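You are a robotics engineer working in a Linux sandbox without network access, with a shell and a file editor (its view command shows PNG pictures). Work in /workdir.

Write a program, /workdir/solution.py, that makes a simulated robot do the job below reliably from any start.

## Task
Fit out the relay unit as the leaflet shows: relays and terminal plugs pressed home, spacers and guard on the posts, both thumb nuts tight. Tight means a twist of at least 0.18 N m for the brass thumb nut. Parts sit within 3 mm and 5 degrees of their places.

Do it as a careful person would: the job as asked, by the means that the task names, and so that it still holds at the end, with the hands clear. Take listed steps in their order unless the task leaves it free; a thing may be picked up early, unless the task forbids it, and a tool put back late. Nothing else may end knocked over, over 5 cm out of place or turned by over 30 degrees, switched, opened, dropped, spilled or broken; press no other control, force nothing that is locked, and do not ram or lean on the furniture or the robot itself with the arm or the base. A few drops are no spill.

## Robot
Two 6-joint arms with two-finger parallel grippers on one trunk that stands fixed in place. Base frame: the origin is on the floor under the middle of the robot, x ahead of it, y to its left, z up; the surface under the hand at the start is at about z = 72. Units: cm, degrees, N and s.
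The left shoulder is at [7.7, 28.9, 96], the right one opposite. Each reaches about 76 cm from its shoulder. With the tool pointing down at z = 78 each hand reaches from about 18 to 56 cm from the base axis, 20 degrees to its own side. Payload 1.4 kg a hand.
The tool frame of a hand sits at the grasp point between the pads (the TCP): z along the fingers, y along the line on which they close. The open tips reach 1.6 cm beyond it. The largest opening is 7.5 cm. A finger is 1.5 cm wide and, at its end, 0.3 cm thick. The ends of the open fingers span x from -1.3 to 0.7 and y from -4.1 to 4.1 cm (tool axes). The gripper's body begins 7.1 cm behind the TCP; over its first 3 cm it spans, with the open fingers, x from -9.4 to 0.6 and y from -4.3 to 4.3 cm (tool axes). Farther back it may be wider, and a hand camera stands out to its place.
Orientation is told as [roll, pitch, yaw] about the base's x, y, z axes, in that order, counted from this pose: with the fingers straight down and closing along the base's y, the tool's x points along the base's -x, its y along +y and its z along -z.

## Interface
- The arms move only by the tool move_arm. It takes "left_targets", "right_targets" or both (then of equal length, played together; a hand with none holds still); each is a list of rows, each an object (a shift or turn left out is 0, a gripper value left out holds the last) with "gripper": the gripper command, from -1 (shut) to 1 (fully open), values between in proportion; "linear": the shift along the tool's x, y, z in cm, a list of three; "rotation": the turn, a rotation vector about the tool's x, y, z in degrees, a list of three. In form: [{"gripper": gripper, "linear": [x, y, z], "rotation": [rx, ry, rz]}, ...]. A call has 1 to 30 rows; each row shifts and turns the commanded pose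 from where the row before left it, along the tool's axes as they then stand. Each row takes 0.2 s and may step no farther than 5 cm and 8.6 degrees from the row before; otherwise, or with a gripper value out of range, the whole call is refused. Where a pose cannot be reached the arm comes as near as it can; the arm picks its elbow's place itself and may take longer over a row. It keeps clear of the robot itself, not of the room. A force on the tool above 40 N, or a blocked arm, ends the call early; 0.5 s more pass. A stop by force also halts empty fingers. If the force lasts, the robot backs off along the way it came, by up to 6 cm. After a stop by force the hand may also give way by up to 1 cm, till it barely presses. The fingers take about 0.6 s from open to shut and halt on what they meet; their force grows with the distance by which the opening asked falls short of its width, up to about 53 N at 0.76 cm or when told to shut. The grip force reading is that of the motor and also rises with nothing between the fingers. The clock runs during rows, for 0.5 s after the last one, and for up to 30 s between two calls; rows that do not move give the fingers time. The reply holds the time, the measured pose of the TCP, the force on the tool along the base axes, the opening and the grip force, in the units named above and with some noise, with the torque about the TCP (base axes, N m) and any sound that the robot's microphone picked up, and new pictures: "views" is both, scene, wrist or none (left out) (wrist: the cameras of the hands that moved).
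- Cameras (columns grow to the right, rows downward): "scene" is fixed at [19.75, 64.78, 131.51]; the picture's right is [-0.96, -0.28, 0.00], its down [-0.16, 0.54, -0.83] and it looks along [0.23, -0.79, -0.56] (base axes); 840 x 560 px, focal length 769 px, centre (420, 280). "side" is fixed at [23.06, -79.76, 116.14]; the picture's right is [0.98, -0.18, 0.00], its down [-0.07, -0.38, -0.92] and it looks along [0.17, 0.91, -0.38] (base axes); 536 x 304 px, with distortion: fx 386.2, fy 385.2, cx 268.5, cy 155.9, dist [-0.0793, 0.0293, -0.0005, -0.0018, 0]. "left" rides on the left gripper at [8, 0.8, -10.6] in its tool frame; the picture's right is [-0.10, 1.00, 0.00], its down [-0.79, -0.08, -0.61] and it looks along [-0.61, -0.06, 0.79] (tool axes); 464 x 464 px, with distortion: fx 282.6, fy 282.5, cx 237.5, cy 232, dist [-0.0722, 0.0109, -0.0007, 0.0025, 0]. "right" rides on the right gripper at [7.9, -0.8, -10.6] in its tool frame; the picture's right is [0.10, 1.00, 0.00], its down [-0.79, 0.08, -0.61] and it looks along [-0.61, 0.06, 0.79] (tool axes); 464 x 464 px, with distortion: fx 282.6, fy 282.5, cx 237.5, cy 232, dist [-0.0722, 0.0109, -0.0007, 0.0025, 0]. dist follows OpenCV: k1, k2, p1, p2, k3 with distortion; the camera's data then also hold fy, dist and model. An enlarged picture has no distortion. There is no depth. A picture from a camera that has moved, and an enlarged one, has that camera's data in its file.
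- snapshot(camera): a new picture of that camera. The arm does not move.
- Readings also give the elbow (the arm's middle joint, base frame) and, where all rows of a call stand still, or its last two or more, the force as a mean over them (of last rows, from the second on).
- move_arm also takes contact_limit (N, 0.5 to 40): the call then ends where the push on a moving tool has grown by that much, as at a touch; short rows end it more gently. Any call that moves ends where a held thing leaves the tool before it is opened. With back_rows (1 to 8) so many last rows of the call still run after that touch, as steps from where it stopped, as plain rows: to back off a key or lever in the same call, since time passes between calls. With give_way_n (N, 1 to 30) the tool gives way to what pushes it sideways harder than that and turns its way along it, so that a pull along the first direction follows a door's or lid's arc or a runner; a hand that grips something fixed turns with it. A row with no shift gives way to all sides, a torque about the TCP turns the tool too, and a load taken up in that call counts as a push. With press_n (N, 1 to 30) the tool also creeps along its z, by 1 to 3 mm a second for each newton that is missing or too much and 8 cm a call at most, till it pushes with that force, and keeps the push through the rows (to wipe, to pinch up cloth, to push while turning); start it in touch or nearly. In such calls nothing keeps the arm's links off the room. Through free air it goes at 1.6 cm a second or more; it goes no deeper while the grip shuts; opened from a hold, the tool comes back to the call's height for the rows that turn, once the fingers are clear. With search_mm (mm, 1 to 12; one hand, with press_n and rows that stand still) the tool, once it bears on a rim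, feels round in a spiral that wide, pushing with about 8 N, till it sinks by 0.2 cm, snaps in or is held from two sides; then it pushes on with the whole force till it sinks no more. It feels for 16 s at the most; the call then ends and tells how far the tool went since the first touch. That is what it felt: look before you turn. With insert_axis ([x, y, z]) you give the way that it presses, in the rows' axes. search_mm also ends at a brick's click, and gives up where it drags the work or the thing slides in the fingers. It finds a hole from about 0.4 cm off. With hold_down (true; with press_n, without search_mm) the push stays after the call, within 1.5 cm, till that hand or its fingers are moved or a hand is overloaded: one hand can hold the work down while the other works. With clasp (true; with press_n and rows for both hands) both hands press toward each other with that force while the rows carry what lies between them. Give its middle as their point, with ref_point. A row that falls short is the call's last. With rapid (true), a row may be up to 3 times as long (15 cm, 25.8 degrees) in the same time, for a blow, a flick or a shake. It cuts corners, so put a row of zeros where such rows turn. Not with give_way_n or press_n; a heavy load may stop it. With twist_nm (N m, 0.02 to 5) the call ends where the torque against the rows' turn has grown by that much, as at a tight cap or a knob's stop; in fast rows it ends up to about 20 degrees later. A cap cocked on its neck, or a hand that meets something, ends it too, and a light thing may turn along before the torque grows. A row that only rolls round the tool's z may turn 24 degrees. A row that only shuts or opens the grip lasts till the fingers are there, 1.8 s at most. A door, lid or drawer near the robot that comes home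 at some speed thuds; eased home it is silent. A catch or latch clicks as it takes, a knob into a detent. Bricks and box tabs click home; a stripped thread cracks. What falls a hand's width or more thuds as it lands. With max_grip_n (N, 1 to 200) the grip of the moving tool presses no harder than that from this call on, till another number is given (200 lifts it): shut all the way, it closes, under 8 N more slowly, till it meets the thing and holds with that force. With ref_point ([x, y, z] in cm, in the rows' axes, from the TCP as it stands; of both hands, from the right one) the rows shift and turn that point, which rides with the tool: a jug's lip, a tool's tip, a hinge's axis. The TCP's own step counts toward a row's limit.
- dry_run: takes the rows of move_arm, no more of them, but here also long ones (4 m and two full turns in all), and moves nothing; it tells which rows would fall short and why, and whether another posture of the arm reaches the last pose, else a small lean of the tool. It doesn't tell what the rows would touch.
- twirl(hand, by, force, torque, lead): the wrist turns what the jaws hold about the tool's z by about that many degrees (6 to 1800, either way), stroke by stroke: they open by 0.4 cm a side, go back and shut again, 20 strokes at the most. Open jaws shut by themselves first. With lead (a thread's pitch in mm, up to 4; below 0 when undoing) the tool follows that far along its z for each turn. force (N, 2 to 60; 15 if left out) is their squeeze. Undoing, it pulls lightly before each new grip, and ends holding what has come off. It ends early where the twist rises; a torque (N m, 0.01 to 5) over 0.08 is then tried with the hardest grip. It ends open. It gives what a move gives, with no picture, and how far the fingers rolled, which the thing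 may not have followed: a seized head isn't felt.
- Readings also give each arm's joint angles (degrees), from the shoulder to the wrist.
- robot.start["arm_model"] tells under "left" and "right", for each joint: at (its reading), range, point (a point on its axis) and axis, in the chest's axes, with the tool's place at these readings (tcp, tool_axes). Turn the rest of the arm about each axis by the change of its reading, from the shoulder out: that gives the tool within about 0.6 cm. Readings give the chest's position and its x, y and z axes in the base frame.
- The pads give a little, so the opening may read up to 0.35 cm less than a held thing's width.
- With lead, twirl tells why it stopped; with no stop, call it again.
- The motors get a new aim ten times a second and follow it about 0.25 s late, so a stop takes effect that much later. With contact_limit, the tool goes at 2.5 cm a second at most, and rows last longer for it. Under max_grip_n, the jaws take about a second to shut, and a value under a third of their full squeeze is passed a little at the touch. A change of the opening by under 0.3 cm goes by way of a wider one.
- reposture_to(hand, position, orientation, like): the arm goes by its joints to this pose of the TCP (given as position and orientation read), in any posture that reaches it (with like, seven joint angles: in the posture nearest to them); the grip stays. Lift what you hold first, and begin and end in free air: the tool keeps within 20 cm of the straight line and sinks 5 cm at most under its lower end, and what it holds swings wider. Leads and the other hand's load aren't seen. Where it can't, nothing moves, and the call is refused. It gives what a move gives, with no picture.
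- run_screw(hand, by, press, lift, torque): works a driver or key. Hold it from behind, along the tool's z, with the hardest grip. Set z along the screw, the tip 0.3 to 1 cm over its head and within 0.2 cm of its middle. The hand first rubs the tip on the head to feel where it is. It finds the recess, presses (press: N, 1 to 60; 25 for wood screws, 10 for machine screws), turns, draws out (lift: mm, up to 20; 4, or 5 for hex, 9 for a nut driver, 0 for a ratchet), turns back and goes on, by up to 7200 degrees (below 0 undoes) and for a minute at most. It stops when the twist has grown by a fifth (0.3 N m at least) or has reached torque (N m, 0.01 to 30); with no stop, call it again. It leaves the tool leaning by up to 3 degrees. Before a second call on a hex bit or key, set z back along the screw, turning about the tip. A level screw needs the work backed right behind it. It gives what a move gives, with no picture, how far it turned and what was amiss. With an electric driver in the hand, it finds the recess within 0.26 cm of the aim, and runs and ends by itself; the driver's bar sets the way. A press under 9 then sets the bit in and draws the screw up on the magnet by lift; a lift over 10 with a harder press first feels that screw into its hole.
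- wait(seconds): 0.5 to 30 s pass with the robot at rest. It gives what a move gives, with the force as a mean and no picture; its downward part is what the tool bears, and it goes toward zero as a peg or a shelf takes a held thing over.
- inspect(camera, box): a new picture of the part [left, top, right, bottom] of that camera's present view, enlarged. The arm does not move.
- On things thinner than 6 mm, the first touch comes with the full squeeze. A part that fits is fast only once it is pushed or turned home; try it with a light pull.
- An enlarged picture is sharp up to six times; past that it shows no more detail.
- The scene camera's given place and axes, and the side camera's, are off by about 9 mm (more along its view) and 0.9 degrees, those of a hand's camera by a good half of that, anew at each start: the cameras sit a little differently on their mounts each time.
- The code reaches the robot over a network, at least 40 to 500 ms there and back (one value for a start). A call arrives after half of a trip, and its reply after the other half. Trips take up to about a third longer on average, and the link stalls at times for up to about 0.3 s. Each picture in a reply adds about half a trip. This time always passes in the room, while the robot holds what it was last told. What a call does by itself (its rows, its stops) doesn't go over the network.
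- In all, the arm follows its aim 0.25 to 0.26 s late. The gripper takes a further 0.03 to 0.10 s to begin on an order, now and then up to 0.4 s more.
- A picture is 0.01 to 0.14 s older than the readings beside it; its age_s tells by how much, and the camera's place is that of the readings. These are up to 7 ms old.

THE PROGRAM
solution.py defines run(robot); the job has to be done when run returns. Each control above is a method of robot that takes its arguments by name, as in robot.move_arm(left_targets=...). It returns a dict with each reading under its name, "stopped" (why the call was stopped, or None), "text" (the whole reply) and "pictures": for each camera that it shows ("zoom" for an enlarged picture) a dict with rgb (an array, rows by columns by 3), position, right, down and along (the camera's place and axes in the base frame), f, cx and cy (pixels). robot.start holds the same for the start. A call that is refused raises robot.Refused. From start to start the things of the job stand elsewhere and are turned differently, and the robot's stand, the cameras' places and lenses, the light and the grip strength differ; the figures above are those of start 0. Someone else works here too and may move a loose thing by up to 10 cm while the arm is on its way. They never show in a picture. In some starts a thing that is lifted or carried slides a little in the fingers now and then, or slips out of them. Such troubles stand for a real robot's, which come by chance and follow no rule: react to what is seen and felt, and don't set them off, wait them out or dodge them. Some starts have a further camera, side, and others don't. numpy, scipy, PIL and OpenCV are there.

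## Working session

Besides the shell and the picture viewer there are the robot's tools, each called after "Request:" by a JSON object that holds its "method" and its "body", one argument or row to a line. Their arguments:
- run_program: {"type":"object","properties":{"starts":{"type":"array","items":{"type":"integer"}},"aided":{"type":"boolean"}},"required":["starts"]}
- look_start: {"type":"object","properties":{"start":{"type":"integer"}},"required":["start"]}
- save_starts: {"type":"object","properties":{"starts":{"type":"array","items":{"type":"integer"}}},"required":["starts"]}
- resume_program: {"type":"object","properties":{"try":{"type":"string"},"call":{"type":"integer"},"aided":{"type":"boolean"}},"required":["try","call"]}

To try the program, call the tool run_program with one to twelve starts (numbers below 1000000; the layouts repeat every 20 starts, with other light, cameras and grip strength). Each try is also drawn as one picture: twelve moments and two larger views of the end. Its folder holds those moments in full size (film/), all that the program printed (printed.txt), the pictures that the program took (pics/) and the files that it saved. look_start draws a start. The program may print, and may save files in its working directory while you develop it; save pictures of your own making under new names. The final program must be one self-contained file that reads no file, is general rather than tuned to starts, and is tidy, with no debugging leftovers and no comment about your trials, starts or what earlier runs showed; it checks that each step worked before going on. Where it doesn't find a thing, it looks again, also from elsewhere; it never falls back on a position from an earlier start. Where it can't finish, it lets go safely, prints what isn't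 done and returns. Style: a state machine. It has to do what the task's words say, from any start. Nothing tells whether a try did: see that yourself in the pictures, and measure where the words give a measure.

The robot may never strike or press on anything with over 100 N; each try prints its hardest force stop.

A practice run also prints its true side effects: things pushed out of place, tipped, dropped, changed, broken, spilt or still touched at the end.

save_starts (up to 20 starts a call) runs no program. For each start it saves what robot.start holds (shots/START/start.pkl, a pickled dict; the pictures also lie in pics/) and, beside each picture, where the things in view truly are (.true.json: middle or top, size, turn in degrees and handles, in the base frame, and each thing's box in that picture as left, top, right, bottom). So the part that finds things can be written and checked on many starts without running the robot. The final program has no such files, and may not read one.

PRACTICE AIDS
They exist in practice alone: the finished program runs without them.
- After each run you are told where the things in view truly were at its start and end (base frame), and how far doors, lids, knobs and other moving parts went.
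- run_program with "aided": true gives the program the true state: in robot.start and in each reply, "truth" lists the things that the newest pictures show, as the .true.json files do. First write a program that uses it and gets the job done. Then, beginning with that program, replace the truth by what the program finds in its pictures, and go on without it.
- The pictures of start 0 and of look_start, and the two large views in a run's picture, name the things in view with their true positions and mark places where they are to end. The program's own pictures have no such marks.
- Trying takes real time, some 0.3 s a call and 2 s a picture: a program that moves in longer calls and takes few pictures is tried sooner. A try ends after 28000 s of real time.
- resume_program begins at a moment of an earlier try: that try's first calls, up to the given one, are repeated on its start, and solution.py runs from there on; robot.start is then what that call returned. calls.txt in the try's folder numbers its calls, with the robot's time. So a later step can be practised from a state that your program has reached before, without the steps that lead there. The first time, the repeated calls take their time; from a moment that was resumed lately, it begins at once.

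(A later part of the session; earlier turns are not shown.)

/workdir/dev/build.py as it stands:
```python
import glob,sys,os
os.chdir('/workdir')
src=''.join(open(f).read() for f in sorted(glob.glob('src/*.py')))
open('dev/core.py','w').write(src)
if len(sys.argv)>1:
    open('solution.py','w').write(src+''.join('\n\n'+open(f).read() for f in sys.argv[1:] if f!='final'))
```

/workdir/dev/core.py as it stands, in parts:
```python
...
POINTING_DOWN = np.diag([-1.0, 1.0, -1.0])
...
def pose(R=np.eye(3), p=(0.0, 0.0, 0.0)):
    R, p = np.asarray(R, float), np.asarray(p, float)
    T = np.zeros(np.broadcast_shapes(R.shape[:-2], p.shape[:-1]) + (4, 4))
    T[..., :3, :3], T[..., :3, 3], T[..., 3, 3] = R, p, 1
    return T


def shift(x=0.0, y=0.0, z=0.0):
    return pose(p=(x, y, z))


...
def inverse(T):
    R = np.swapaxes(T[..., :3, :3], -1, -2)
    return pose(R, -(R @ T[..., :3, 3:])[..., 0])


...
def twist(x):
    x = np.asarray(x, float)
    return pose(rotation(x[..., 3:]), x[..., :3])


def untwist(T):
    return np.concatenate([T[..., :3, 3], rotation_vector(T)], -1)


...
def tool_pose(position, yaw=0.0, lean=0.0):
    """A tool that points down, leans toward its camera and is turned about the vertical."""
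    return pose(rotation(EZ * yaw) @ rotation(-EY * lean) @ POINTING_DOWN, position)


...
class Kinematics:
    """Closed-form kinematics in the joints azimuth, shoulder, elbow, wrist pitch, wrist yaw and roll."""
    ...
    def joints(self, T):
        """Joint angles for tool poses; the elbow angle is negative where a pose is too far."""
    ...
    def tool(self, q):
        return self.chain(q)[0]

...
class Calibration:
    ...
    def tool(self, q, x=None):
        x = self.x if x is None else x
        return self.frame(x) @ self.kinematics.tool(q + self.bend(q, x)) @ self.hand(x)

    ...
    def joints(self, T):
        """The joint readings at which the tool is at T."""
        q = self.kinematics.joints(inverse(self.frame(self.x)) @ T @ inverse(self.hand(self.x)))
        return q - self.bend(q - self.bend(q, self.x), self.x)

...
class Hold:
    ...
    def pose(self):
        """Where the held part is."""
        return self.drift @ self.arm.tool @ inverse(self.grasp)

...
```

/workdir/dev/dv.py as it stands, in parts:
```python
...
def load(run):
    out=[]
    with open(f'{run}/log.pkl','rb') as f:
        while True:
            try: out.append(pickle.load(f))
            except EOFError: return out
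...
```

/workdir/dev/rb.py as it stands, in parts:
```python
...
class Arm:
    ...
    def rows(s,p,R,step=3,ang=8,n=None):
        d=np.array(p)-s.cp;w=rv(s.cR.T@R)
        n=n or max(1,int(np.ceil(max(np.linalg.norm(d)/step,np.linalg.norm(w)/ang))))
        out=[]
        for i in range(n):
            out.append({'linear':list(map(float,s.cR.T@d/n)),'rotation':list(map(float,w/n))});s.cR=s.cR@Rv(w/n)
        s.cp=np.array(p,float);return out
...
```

View /workdir/view/a.png

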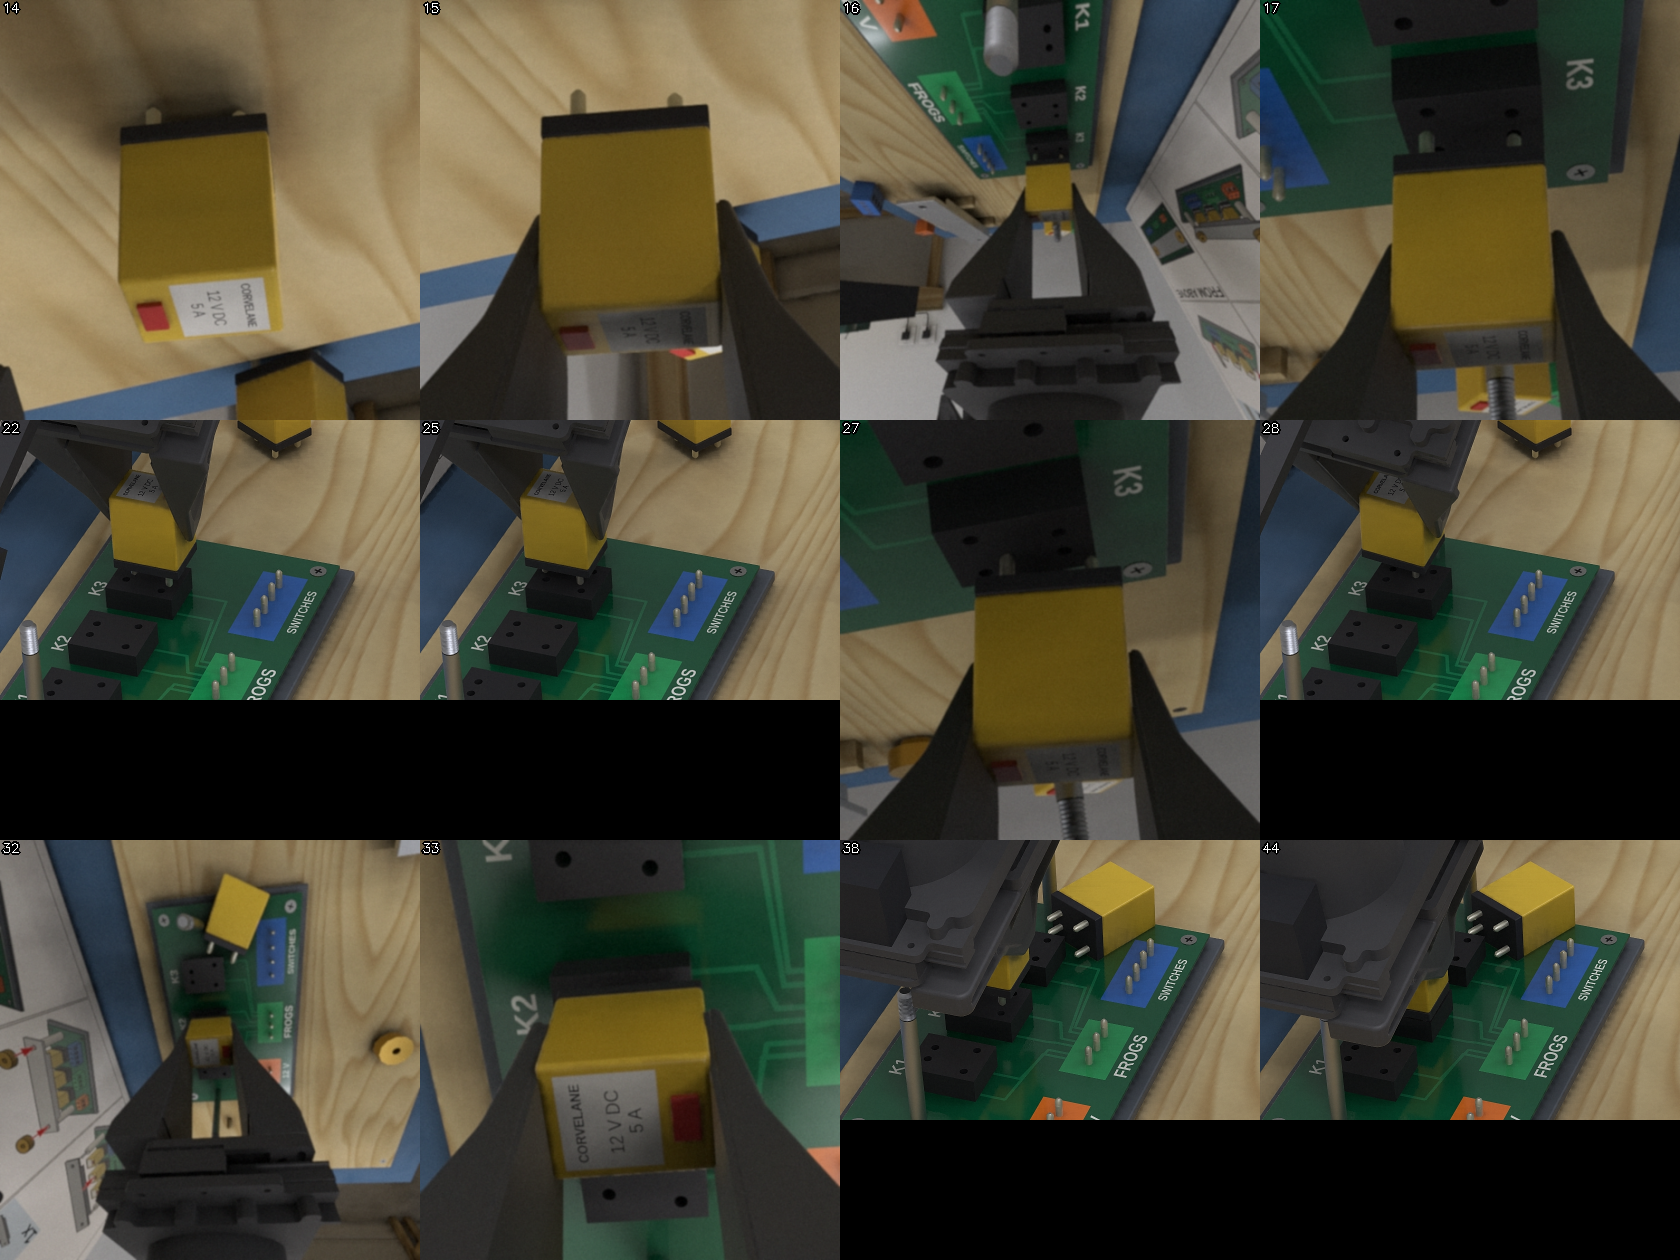

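```bash
cd /workdir; cat dev/t5.py dev/t6.py dev/t7.py dev/t8.py | cut -c1-260; ls runs/008_start19 runs/007_start19; tail -c 1500 runs/011_start0/calls.txt
```

```text
import pickle,numpy as np,cv2,json,glob
np.set_printoptions(precision=2,suppress=True,linewidth=220)
def feat(rgb):
    l=np.log(rgb.astype(np.float32)+12);return np.stack([l[...,0]-l[...,1],l[...,2]-l[...,1],l.max(-1)],-1)
S=330;W=1100
img=np.full((W,W,3),255,np.uint8)
def plot(f,col):
    u=((f[:,0]+1.6)*S).astype(int);v=((1.2-f[:,1])*S).astype(int);ok=(u>0)&(u<W-1)&(v>0)&(v<W-1)
    for a in(0,1):
        for b in(0,1): img[v[ok]+a,u[ok]+b]=col[ok]
for i in range(20):
    s=pickle.load(open(f'../shots/{i}/start.pkl','rb'))
    for cam in('left','right'):
        rgb=cv2.blur(s['pictures'][cam]['rgb'],(2,2));f=feat(rgb)
        wood=(abs(f[...,0]-0.08)<0.12)&(abs(f[...,1]+0.3)<0.15)&(f[...,2]>4.5);tab=(abs(f[...,0]+0.33)<0.15)&(abs(f[...,1]-0.25)<0.15)&(f[...,2]>4.1)
        fing=np.median(f[400:460,180:280].reshape(-1,3),0)
        w=np.median(f[wood],0) if wood.sum()>500 else np.zeros(3);t=np.median(f[tab],0) if tab.sum()>500 else np.zeros(3)
        print(i,cam[0],'wood',w,'table',t,'diff',w-t,'finger',fing)
        if wood.sum()<500: continue
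        f=f-np.r_[w[:2]-[0.08,-0.28],0]
        for th in json.load(open(glob.glob(f'../shots/{i}/pics/*{cam}.true.json')[0]))['things']:
            if 'leaflet' in th['name'] or 'box' not in th: continue
            x0,y0,x1,y1=th['box'];a=f[max(y0,0):y1,max(x0,0):x1].reshape(-1,3);c=rgb[max(y0,0):y1,max(x0,0):x1].reshape(-1,3)[:,::-1]
            if len(a)>300: k=np.random.choice(len(a),300 if 'unit' not in th['name'] else min(len(a),1200));a=a[k];c=c[k]
            plot(a,c)
for x in np.arange(-1.5,1.6,0.5):
    cv2.line(img,(int((x+1.6)*S),0),(int((x+1.6)*S),W),(200,200,200));cv2.putText(img,str(x),(int((x+1.6)*S),12),0,.45,(0,0,0))
for y in np.arange(-2,1.2,0.5):
    cv2.line(img,(0,int((1.2-y)*S)),(W,int((1.2-y)*S)),(200,200,200));cv2.putText(img,str(y),(0,int((1.2-y)*S)),0,.45,(0,0,0))
cv2.imwrite('../view/a.png',img)
from dv import *
t=time.time();S=dict(unit=unit_shape(),board=board_shape(),relay=relay_shape(),blue=plug_shape('blue'),spacer=ring_shape(.7,4.9,24,'pale','pale'),nut=ring_shape(1.3,1.3,12,'tarnish','brass'),guard=guard_shape(),f=finger_shape(7.5));print(time.time()-t)
for k,s in S.items(): print(k,len(s.edge),len(getattr(s,'spot',[])),len(s.solids))
t=time.time();finger_shape(3);print(time.time()-t)
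for f in('004_start19','005_start10','005_start7'):
  log=[l for l in pickle.load(open(f'../runs/{f}/log.pkl','rb')) if l['kind']=='pic' and l['cam']=='right' and not l['box']]
  print(np.array([np.median(log_colour(l['pic']['rgb'][400:460,150:310]).reshape(-1,3),0) for l in log[:24:2]]).T)
from dv import *
ims=[]
for n,(T,p) in enumerate(pickle.load(open('../runs/008_start19/log.pkl','rb'))):
    v=View(p,camera_pose(p),0);a,z=np.meshgrid(np.arange(-14,14,0.04),np.arange(-20,4,0.04))
    P=np.stack([a,0*a,z],-1) if n==0 else np.stack([0*a,a,z],-1)
    u=v.pixels(apply(T,P.reshape(-1,3))).reshape(a.shape+(2,)).astype(np.float32)
    im=cv2.remap(((p['rgb']/255.)**0.6*255).astype(np.uint8)[:,:,::-1].copy(),u,None,cv2.INTER_LINEAR)
    for k in range(-14,15,2): x=int((k+14)/.04);im[::4,x-1]=(0,0,255);cv2.putText(im,str(k),(x,12),0,.4,(0,0,255))
    for k in range(-20,5,2): y=int((k+20)/.04);im[y-1,::4]=(0,0,255);cv2.putText(im,str(k),(0,y),0,.4,(0,0,255))
    ims.append(im)
sheet(ims,2,700)
from dv import *
# where the parts lie, in the unit's frame
P=[];L=[]
for i in range(20):
    th={}
    for f in glob.glob(f'../shots/{i}/pics/*.true.json'):
        for t in json.load(open(f))['things']: th[(t['name'],tuple(t['centre']))]=t
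    U=[t for t in th.values() if t['name']=='relay unit'][0]['centre']
    P+=[np.array(t['centre'])-[U[0],U[1],74] for t in th.values() if 'unit' not in t['name']]
    L+=[np.r_[np.array(t['centre'])[:2]-U[:2],t['yaw']] for t in th.values() if 'leaflet' in t['name']]
    print(i,U[:2],len(th),end='; ')
P=np.array(P);print(P.min(0),P.max(0),np.percentile(P,[5,95],axis=0));print(np.array(L).T)
runs/007_start19:
calls.txt
film
film.png
out.txt
pics
printed.txt
solution.py

runs/008_start19:
calls.txt
film
film.png
log.pkl
pics
printed.txt
solution.py
26.9 s inspect
240 327.2 s inspect
241 328.3 s move_arm
242 329.2 s move_arm
243 330.1 s move_arm
244 331.1 s move_arm
245 332.0 s move_arm
246 332.2 s inspect
247 332.5 s inspect
248 333.7 s move_arm
249 334.6 s move_arm
250 335.6 s move_arm
251 336.6 s move_arm
252 337.5 s move_arm
253 337.7 s inspect
254 338.0 s inspect
255 339.1 s move_arm
256 340.1 s move_arm
257 341.0 s move_arm
258 341.9 s move_arm
259 342.9 s move_arm
260 343.1 s inspect
261 345.0 s move_arm
262 346.9 s move_arm
263 349.2 s move_arm
264 352.1 s move_arm
265 355.2 s move_arm
266 355.4 s inspect
267 355.6 s inspect
268 356.1 s inspect
269 373.1 s move_arm
270 373.3 s inspect
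271 373.6 s inspect
272 374.0 s inspect
273 375.5 s move_arm
274 377.3 s move_arm
275 377.4 s inspect
276 383.5 s move_arm
277 383.7 s inspect
278 385.5 s move_arm
279 386.6 s move_arm
280 387.6 s move_arm
281 389.1 s move_arm
282 390.0 s move_arm
283 391.3 s move_arm
284 392.8 s move_arm
285 393.0 s inspect
286 399.2 s move_arm
287 400.5 s move_arm
288 400.8 s inspect
289 401.1 s inspect
290 402.2 s move_arm
291 403.2 s move_arm
292 404.1 s move_arm
293 405.0 s move_arm
294 405.2 s inspect
295 405.5 s inspect
296 405.9 s inspect
297 407.5 s move_arm
298 408.8 s move_arm
299 410.6 s move_arm
300 412.5 s move_arm
301 414.8 s move_arm
302 415.1 s inspect
303 415.4 s inspect
304 415.8 s inspect
305 433.1 s move_arm
306 433.3 s inspect
307 433.6 s inspect
308 434.0 s inspect
309 435.2 s move_arm
310 436.9 s move_arm
311 437.1 s inspect
```

```bash
cd /workdir; sed -n '/^def run/,$p' runs/007_start19/solution.py | cut -c1-250; head -70 runs/007_start19/out.txt | cut -c1-200
```

```text
def run(robot):
    out=open('out.txt','w')
    def read(r,side): return pose(Rotation.from_euler('xyz',r[side+'_orientation'],degrees=True).as_matrix()@POINTING_DOWN,r[side+'_position'])
    cmd={s:read(robot.start,s) for s in('left','right')};K={s:Kinematics(robot.start,s) for s in cmd}
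    def show(r,side,tag):
        B=read(r,side);A=cmd[side];print(tag.ljust(8),A[:3,3],B[:3,3],np.r_[B[:3,3]-A[:3,3],rotation_vector(B@inverse(A))],K[side].joints(B)-K[side].joints(A),file=out)
    def go(side,G,n=None,still=0,tag='',**kw):
        k=K[side];q=k.joints(G);q0=k.joints(cmd[side]);n=n or max(1,int(np.ceil(np.abs(q-q0).max()/3.2)));rows=[]
        for T in k.tool(q0+np.outer(np.arange(1,n+1)/n,q-q0)):
            x=untwist(inverse(cmd[side])@T);rows.append(dict(linear=x[:3].round(5).tolist(),rotation=x[3:].round(5).tolist()));cmd[side]=T
        rows+=[{}]*still
        for i in range(0,len(rows),30): r=robot.move_arm(**{side+'_targets':rows[i:i+30]},**kw)
        show(r,side,tag)
    go('left',tool_pose((28,38,98),0,0));s='right'
    go(s,tool_pose((44,-5,88),0,20),tag='arrive')
    for i in range(3): show(robot.wait(seconds=0.5),s,'wait')
    for i in range(5): show(robot.move_arm(right_targets=[{}]),s,'still')
    go(s,shift(0,0.6,0)@cmd[s],tag='y.6')
    for i in range(3): show(robot.wait(seconds=0.5),s,'wait')
    for i in range(3): show(robot.move_arm(right_targets=[{}]),s,'still')
    for i in range(14): go(s,shift(0,-0.04,0)@cmd[s],tag='y-')
    for i in range(12): go(s,shift(0,0,-0.1)@cmd[s],tag='z-')
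    for i in range(6): go(s,shift(0,0,-0.3)@cmd[s],n=6,tag='z- slow')
    for i in range(8): go(s,shift(0.05,0,0)@cmd[s],tag='x+')
         [28.00 38.00 98.00] [28.08 38.02 98.01] [ 0.08  0.02  0.01  0.40  0.70 -0.20] [-0.39 -0.67 -0.58  0.47  0.58 -0.19]
arrive   [44.00 -5.00 88.00] [43.91 -4.96 88.33] [-0.09  0.04  0.33  0.19 -0.10  0.07] [ 0.07  0.46  0.00  0.28  0.09  0.03]
wait     [44.00 -5.00 88.00] [43.91 -4.97 88.30] [-0.09  0.03  0.30  0.28 -0.10  0.10] [ 0.03  0.51  0.16  0.10  0.19 -0.02]
wait     [44.00 -5.00 88.00] [43.91 -4.97 88.30] [-0.09  0.03  0.30  0.28 -0.10  0.10] [ 0.03  0.51  0.16  0.10  0.19 -0.02]
wait     [44.00 -5.00 88.00] [43.91 -4.97 88.30] [-0.09  0.03  0.30  0.28 -0.10  0.10] [ 0.03  0.51  0.16  0.10  0.19 -0.02]
still    [44.00 -5.00 88.00] [43.91 -4.97 88.30] [-0.09  0.03  0.30  0.28 -0.10  0.10] [ 0.03  0.51  0.16  0.10  0.19 -0.02]
still    [44.00 -5.00 88.00] [43.90 -4.96 88.30] [-0.10  0.04  0.30  0.28 -0.10  0.10] [ 0.04  0.52  0.17  0.10  0.18 -0.00]
still    [44.00 -5.00 88.00] [43.90 -4.96 88.29] [-0.10  0.04  0.29  0.19 -0.10  0.07] [ 0.08  0.46  0.09  0.18  0.09  0.04]
still    [44.00 -5.00 88.00] [43.90 -4.96 88.29] [-0.10  0.04  0.29  0.19 -0.10  0.07] [ 0.08  0.46  0.09  0.18  0.09  0.04]
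still    [44.00 -5.00 88.00] [43.90 -4.96 88.29] [-0.10  0.04  0.29  0.19 -0.10  0.07] [ 0.08  0.46  0.09  0.18  0.09  0.04]
y.6      [44.00 -4.40 88.00] [43.98 -4.39 88.10] [-0.02  0.01  0.10  0.19 -0.10  0.37] [-0.02  0.29  0.27 -0.24  0.21 -0.35]
wait     [44.00 -4.40 88.00] [43.99 -4.40 88.12] [-0.01  0.00  0.12  0.19 -0.10  0.37] [-0.04  0.29  0.23 -0.20  0.21 -0.37]
wait     [44.00 -4.40 88.00] [43.99 -4.40 88.12] [-0.01  0.00  0.12  0.19 -0.10  0.37] [-0.04  0.29  0.23 -0.20  0.21 -0.37]
wait     [44.00 -4.40 88.00] [43.99 -4.40 88.12] [-0.01  0.00  0.12  0.28 -0.10  0.40] [-0.07  0.35  0.32 -0.30  0.30 -0.41]
still    [44.00 -4.40 88.00] [43.99 -4.40 88.12] [-0.01  0.00  0.12  0.28 -0.10  0.40] [-0.07  0.35  0.32 -0.30  0.30 -0.41]
still    [44.00 -4.40 88.00] [43.99 -4.39 88.12] [-0.01  0.01  0.12  0.28 -0.10  0.40] [-0.06  0.33  0.30 -0.29  0.30 -0.40]
still    [44.00 -4.40 88.00] [44.00 -4.39 88.12] [ 0.00  0.01  0.12  0.28 -0.10  0.40] [-0.07  0.31  0.27 -0.28  0.30 -0.41]
y-       [44.00 -4.44 88.00] [44.00 -4.39 88.13] [-0.00  0.05  0.13  0.28 -0.10  0.40] [-0.03  0.26  0.16 -0.21  0.29 -0.37]
y-       [44.00 -4.48 88.00] [44.01 -4.40 88.15] [ 0.01  0.08  0.15  0.28 -0.10  0.40] [-0.00  0.21  0.03 -0.13  0.28 -0.34]
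y-       [44.00 -4.52 88.00] [44.00 -4.40 88.13] [ 0.00  0.12  0.13  0.28 -0.10  0.40] [ 0.05  0.17  0.00 -0.14  0.27 -0.30]
y-       [44.00 -4.56 88.00] [43.93 -4.53 88.02] [-0.07  0.03  0.02  0.09  0.00  0.33] [ 0.04  0.18  0.26 -0.18  0.16 -0.26]
y-       [44.00 -4.60 88.00] [43.86 -4.52 87.93] [-0.14  0.08 -0.07  0.09  0.10  0.33] [ 0.13  0.12  0.35 -0.24  0.19 -0.16]
y-       [44.00 -4.64 88.00] [43.84 -4.64 87.85] [-0.16  0.00 -0.15 -0.00  0.30  0.30] [ 0.04  0.02  0.34 -0.12  0.24 -0.20]
y-       [44.00 -4.68 88.00] [43.83 -4.63 87.83] [-0.17  0.05 -0.17 -0.00  0.30  0.30] [ 0.10 -0.04  0.29 -0.11  0.22 -0.14]
y-       [44.00 -4.72 88.00] [43.86 -4.67 87.83] [-0.14  0.05 -0.17 -0.00  0.30  0.20] [ 0.08 -0.11  0.18 -0.05  0.20 -0.06]
y-       [44.00 -4.76 88.00] [43.85 -4.64 87.85] [-0.15  0.12 -0.15 -0.00  0.20  0.20] [ 0.19 -0.10  0.16 -0.09  0.11  0.02]
y-       [44.00 -4.80 88.00] [43.87 -4.70 87.85] [-0.13  0.10 -0.15 -0.00  0.30  0.20] [ 0.13 -0.18  0.01  0.05  0.18 -0.02]
y-       [44.00 -4.84 88.00] [43.86 -4.70 87.85] [-0.14  0.14 -0.15 -0.00  0.30  0.20] [ 0.18 -0.22 -0.05  0.08  0.17  0.03]
y-       [44.00 -4.88 88.00] [43.86 -4.70 87.85] [-0.14  0.18 -0.15 -0.00  0.30  0.20] [ 0.22 -0.28 -0.14  0.13  0.16  0.07]
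y-       [44.00 -4.92 88.00] [43.85 -4.80 87.71] [-0.15  0.12 -0.29 -0.09  0.30  0.17] [ 0.20 -0.30  0.14 -0.13  0.08  0.06]
y-       [44.00 -4.96 88.00] [43.85 -4.82 87.71] [-0.15  0.14 -0.29 -0.09  0.30  0.17] [ 0.22 -0.33  0.10 -0.11  0.07  0.08]
z-       [44.00 -4.96 87.90] [43.85 -4.82 87.66] [-0.15  0.14 -0.24 -0.09  0.30  0.17] [ 0.22 -0.30  0.02 -0.01  0.07  0.08]
z-       [44.00 -4.96 87.80] [43.80 -4.88 87.61] [-0.20  0.08 -0.19 -0.09  0.30  0.17] [ 0.19 -0.10  0.23 -0.02  0.08  0.05]
z-       [44.00 -4.96 87.70] [43.79 -4.90 87.56] [-0.21  0.06 -0.14 -0.09  0.30  0.17] [ 0.18 -0.03  0.23  0.05  0.08  0.04]
z-       [44.00 -4.96 87.60] [43.85 -4.81 87.51] [-0.15  0.15 -0.09 -0.00  0.20  0.10] [ 0.22 -0.12 -0.01  0.09  0.07  0.15]
z-       [44.00 -4.96 87.50] [43.87 -4.82 87.51] [-0.13  0.14  0.01 -0.00  0.10  0.10] [ 0.22 -0.01 -0.06  0.15  0.02  0.13]
z-       [44.00 -4.96 87.40] [43.94 -4.80 87.52] [-0.06  0.16  0.12  0.09  0.00  0.13] [ 0.18  0.02 -0.24  0.22  0.06  0.07]
z-       [44.00 -4.96 87.30] [44.04 -4.81 87.53] [ 0.04  0.15  0.23  0.19 -0.20  0.07] [ 0.11  0.11 -0.33  0.17  0.03  0.06]
z-       [44.00 -4.96 87.20] [43.98 -4.79 87.41] [-0.02  0.17  0.21  0.19 -0.20  0.17] [ 0.18  0.19 -0.14  0.07  0.04  0.02]
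z-       [44.00 -4.96 87.10] [44.02 -4.77 87.31] [ 0.02  0.19  0.21  0.28 -0.20  0.10] [ 0.14  0.14 -0.23  0.05  0.10  0.07]
z-       [44.00 -4.96 87.00] [44.02 -4.77 87.31] [ 0.02  0.19  0.31  0.28 -0.20  0.10] [ 0.14  0.19 -0.37  0.25  0.10  0.07]
z-       [44.00 -4.96 86.90] [43.98 -4.76 87.21] [-0.02  0.20  0.31  0.28 -0.20  0.20] [ 0.18  0.26 -0.26  0.19  0.12  0.01]
z-       [44.00 -4.96 86.80] [43.98 -4.84 87.10] [-0.02  0.12  0.30  0.19 -0.20  0.17] [ 0.12  0.31 -0.15  0.19  0.05 -0.03]
z- slow  [44.00 -4.96 86.50] [44.03 -4.77 86.91] [ 0.03  0.19  0.41  0.28 -0.30  0.20] [ 0.15  0.32 -0.37  0.28  0.07 -0.03]
z- slow  [44.00 -4.96 86.20] [43.91 -4.88 86.52] [-0.09  0.08  0.32  0.19 -0.20  0.17] [ 0.13  0.52  0.13  0.11  0.05 -0.02]
z- slow  [44.00 -4.96 85.90] [44.00 -4.83 86.08] [-0.00  0.13  0.18  0.09 -0.10  0.13] [ 0.13  0.08 -0.28  0.22  0.02 -0.00]
z- slow  [44.00 -4.96 85.60] [44.02 -4.86 85.79] [ 0.02  0.10  0.19  0.19 -0.20  0.07] [ 0.07  0.21 -0.07  0.01  0.04  0.02]
z- slow  [44.00 -4.96 85.30] [44.01 -4.74 85.65] [ 0.01  0.22  0.35  0.28 -0.40  0.20] [ 0.22  0.38 -0.12  0.02  0.00  0.02]
z- slow  [44.00 -4.96 85.00] [43.98 -4.85 85.24] [-0.02  0.11  0.24  0.28 -0.40  0.10] [ 0.13  0.50  0.33 -0.32 -0.00  0.02]
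x+       [44.05 -4.96 85.00] [43.96 -4.82 85.23] [-0.09  0.14  0.23  0.28 -0.30  0.20] [ 0.19  0.52  0.37 -0.26  0.06  0.00]
x+       [44.10 -4.96 85.00] [43.96 -4.86 85.14] [-0.14  0.10  0.14  0.19 -0.20  0.17] [ 0.19  0.47  0.49 -0.28  0.03  0.03]
x+       [44.15 -4.96 85.00] [44.01 -4.85 85.08] [-0.14  0.11  0.08  0.19 -0.20  0.17] [ 0.20  0.42  0.54 -0.39  0.03  0.04]
x+       [44.20 -4.96 85.00] [44.00 -4.83 85.08] [-0.20  0.13  0.08  0.19 -0.20  0.17] [ 0.26  0.50  0.68 -0.43  0.01  0.11]
x+       [44.25 -4.96 85.00] [44.18 -4.80 85.06] [-0.07  0.16  0.06  0.19 -0.30  0.07] [ 0.23  0.28  0.37 -0.42 -0.06  0.15]
x+       [44.30 -4.96 85.00] [44.17 -4.79 85.08] [-0.13  0.17  0.08  0.28 -0.30  0.10] [ 0.25  0.44  0.60 -0.53  0.02  0.16]
x+       [44.35 -4.96 85.00] [44.17 -4.79 85.08] [-0.18  0.17  0.08  0.28 -0.30  0.10] [ 0.28  0.53  0.75 -0.59  0.01  0.20]
x+       [44.40 -4.96 85.00] [44.30 -4.71 85.13] [-0.10  0.25  0.13  0.28 -0.30  0.10] [ 0.31  0.32  0.28 -0.32  0.00  0.22]
```

```bash
cd /workdir; cat > dev/exp3.py <<'E'
def run(robot):
    def read(r,side): return pose(Rotation.from_euler('xyz',r[side+'_orientation'],degrees=True).as_matrix()@POINTING_DOWN,r[side+'_position'])
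    cmd={s:read(robot.start,s) for s in('left','right')};K={s:Kinematics(robot.start,s) for s in cmd};D=[]
    def path(side,Q,tag,**kw):
        k=K[side];rows=[]
        for T in k.tool(np.array(Q)):
            x=untwist(inverse(cmd[side])@T);rows.append(dict(linear=x[:3].tolist(),rotation=x[3:].tolist()));cmd[side]=cmd[side]@twist(x)
        for i in range(0,len(rows),30): r=robot.move_arm(**{side+'_targets':rows[i:i+30]},**kw)
        B=read(r,side);D.append((tag,Q[-1],k.joints(B),cmd[side],B,r[side+'_joint angles'],r[side+'_ft_force'],r[side+'_torque']))
    def go(side,q,tag,n=None):
        q0=K[side].joints(cmd[side]);n=n or max(1,int(np.ceil(np.abs(q-q0).max()/3.2)));path(side,np.linspace(q0,q,n+1)[1:],tag)
    go('left',K['left'].joints(tool_pose((28,42,98),0,0)),'x');s='right';k=K[s];T0=tool_pose((44,-8,87),0,20);q0=k.joints(T0);go(s,q0,'x')
    for j in range(6):
        q=q0.copy()
        for d in [1]*14+[-1]*26+[1]*12: q=q+np.eye(6)[j]*0.08*d;go(s,q,'j%d'%j)
    up=k.joints(shift(z=1.5)@T0)
    for n in(1,3,8):
        for i in range(8): go(s,up,'up');go(s,q0,'down%d'%n,n)
    rs=np.random.default_rng(0)
    for name,amp in(('dith',1.0),('dithsmall',0.5)):
      for i in range(8):
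        go(s,q0+rs.normal(size=6)*1.5,'away',2);path(s,[q0+amp*np.array([.6,1.2,1.2,.8,.6,.6])*(-1)**(m//2)*(1-m/20) for m in range(21)],name)
    pickle.dump(D,open('joint.pkl','wb'))
E
python3 dev/build.py dev/hook.py dev/exp3.py
```

```text
(no output)
```

Request:
{"method": "run_program", "body": {
  "starts": [2,19]
}}

```text
start 2: the program ran to its end; ended at 431 s after 394 calls; force stops 0; side effects: none; picture: runs/012_start2/film.png
truly, at the start (base frame, cm): white spacer middle [34.9, 5.1, 75.3], turned 121.0 degrees; white spacer middle [38.0, 11.5, 75.3], turned -117.0 degrees; relay guard middle [32.8, -16.1, 74.3], turned -92.0 degrees; yellow relay middle [33.9, 0.6, 75.0], turned 132.0 degrees; yellow relay middle [41.9, 7.5, 75.0], turned 68.0 degrees; yellow relay middle [27.3, 9.1, 75.0], turned 95.0 degrees; orange terminal plug middle [46.3, 7.6, 73.9], turned 108.0 degrees; green terminal plug middle [33.2, 12.0, 73.9], turned 16.0 degrees; blue terminal plug middle [25.2, -19.1, 73.0], turned -94.0 degrees; brass thumb nut middle [59.2, -30.6, 72.6], turned 12.0 degrees; brass thumb nut middle [27.5, -0.6, 73.5], turned -134.0 degrees; relay unit middle [43.7, -5.3, 76.7], turned -90.0 degrees; relay unit leaflet middle [62.0, -4.6, 86.5], turned -89.0 degrees
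truly, at the end (base frame, cm): white spacer middle [34.9, 5.1, 75.3], turned 121.0 degrees; white spacer middle [38.0, 11.5, 75.3], turned -117.0 degrees; relay guard middle [32.8, -16.1, 74.3], turned -92.0 degrees; yellow relay middle [33.9, 0.6, 75.0], turned 132.0 degrees; yellow relay middle [41.9, 7.5, 75.0], turned 68.0 degrees; yellow relay middle [27.3, 9.1, 75.0], turned 95.0 degrees; orange terminal plug middle [46.3, 7.6, 73.9], turned 108.0 degrees; green terminal plug middle [33.2, 12.0, 73.9], turned 16.0 degrees; blue terminal plug middle [25.2, -19.1, 73.0], turned -94.0 degrees; brass thumb nut middle [59.2, -30.6, 72.6], turned 12.0 degrees; brass thumb nut middle [27.5, -0.6, 73.5], turned -134.0 degrees; relay unit middle [43.7, -5.3, 76.7], turned -90.0 degrees; relay unit leaflet middle [62.0, -4.6, 86.5], turned -89.0 degrees

start 19: the program ran to its end; ended at 427 s after 394 calls; force stops 0; side effects: none; picture: runs/012_start19/film.png
truly, at the start (base frame, cm): white spacer middle [36.2, 15.4, 75.3], turned -13.0 degrees; white spacer middle [51.4, 10.2, 74.4], turned 104.0 degrees; relay guard middle [32.3, -13.9, 74.6], turned -91.0 degrees; yellow relay middle [30.6, 22.7, 73.3], turned -6.0 degrees; yellow relay middle [33.9, 10.2, 75.0], turned 63.0 degrees; yellow relay middle [50.0, 21.5, 74.1], turned -9.0 degrees; orange terminal plug middle [43.7, 13.5, 73.9], turned -153.0 degrees; green terminal plug middle [45.8, -26.2, 73.6], turned -102.0 degrees; blue terminal plug middle [34.1, -2.2, 73.9], turned 14.0 degrees; brass thumb nut middle [39.9, -25.1, 73.5], turned 137.0 degrees; brass thumb nut middle [43.4, -18.7, 73.5], turned -5.0 degrees; relay unit middle [43.7, -0.3, 76.7], turned -90.0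 degrees; relay unit leaflet middle [60.8, 0.3, 86.5], turned -90.0 degrees
truly, at the end (base frame, cm): white spacer middle [36.2, 15.4, 75.3], turned -13.0 degrees; white spacer middle [51.4, 10.2, 74.4], turned 104.0 degrees; relay guard middle [32.3, -13.9, 74.6], turned -91.0 degrees; yellow relay middle [30.6, 22.7, 73.3], turned -6.0 degrees; yellow relay middle [33.9, 10.2, 75.0], turned 63.0 degrees; yellow relay middle [50.0, 21.5, 74.1], turned -9.0 degrees; orange terminal plug middle [43.7, 13.5, 73.9], turned -153.0 degrees; green terminal plug middle [45.8, -26.2, 73.6], turned -102.0 degrees; blue terminal plug middle [34.1, -2.2, 73.9], turned 14.0 degrees; brass thumb nut middle [39.9, -25.1, 73.5], turned 137.0 degrees; brass thumb nut middle [43.4, -18.7, 73.5], turned -5.0 degrees; relay unit middle [43.7, -0.3, 76.7], turned -90.0 degrees; relay unit leaflet middle [60.8, 0.3, 86.5], turned -90.0 degrees
```

```bash
cd /workdir/dev; cat > t17.py <<'E'
from dv import *
im=np.full((900,1680,3),255,np.uint8);C=[(0,0,255),(0,160,0),(255,0,0),(0,160,200),(200,0,200),(0,0,0)]
for r,run in enumerate(sorted(glob.glob('../runs/012_*'))):
    D=pickle.load(open(run+'/joint.pkl','rb'));q0=D[1][1]
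    for j in range(6):
        d=[x for x in D if x[0]=='j%d'%j];x=np.arange(len(d))*5+j*280+10;y0=r*450+225
        cv2.polylines(im,[np.c_[x,[y0-(a[1][j]-q0[j])*170 for a in d]].astype(np.int32)],False,(170,170,170))
        for i in range(6): cv2.polylines(im,[np.c_[x,[y0-(a[2][i]-q0[i])*170 for a in d]].astype(np.int32)],False,C[i],2 if i==j else 1)
    for tag in('down1','down3','down8','dith','dithsmall'):
        d=[x for x in D if x[0]==tag];e=np.array([x[2]-x[1] for x in d]);p=np.array([x[4][:3,3]-x[3][:3,3] for x in d]);print(tag,e.mean(0),e.std(0),p.mean(0),p.std(0))
cv2.imwrite('../view/a.png',im)
E
python3 t17.py
```

```text
down1 [0.13 0.22 -0.46 0.24 0.00 0.01] [0.11 0.15 0.29 0.20 0.03 0.13] [0.10 0.18 0.37] [0.09 0.12 0.12]
down3 [0.14 0.36 -0.01 0.01 -0.01 0.05] [0.09 0.13 0.26 0.18 0.04 0.05] [-0.01 0.13 0.27] [0.07 0.06 0.08]
down8 [0.10 0.30 0.05 -0.07 -0.01 -0.01] [0.05 0.09 0.23 0.19 0.02 0.03] [0.00 0.09 0.20] [0.04 0.05 0.07]
dith [0.05 -0.19 0.33 -0.33 0.01 -0.04] [0.13 0.15 0.31 0.23 0.08 0.14] [-0.08 -0.01 -0.28] [0.08 0.09 0.10]
dithsmall [0.06 -0.18 0.43 -0.44 -0.10 0.02] [0.05 0.15 0.28 0.22 0.07 0.07] [-0.08 -0.02 -0.31] [0.04 0.06 0.09]
down1 [0.09 0.44 -0.44 0.45 -0.09 -0.11] [0.09 0.14 0.35 0.19 0.04 0.20] [0.08 0.09 0.51] [0.12 0.07 0.13]
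down3 [0.09 0.35 -0.28 0.43 -0.09 0.02] [0.06 0.19 0.35 0.20 0.02 0.05] [-0.00 0.05 0.37] [0.09 0.05 0.08]
down8 [0.14 0.28 -0.20 0.20 -0.10 0.05] [0.07 0.05 0.22 0.24 0.01 0.04] [0.02 0.11 0.29] [0.02 0.05 0.09]
dith [0.09 -0.15 0.30 -0.32 0.00 -0.06] [0.06 0.08 0.13 0.17 0.06 0.09] [-0.08 0.03 -0.24] [0.04 0.04 0.09]
dithsmall [0.06 -0.22 0.27 -0.48 0.06 -0.02] [0.05 0.10 0.22 0.19 0.04 0.10] [-0.01 0.07 -0.26] [0.05 0.05 0.10]
```

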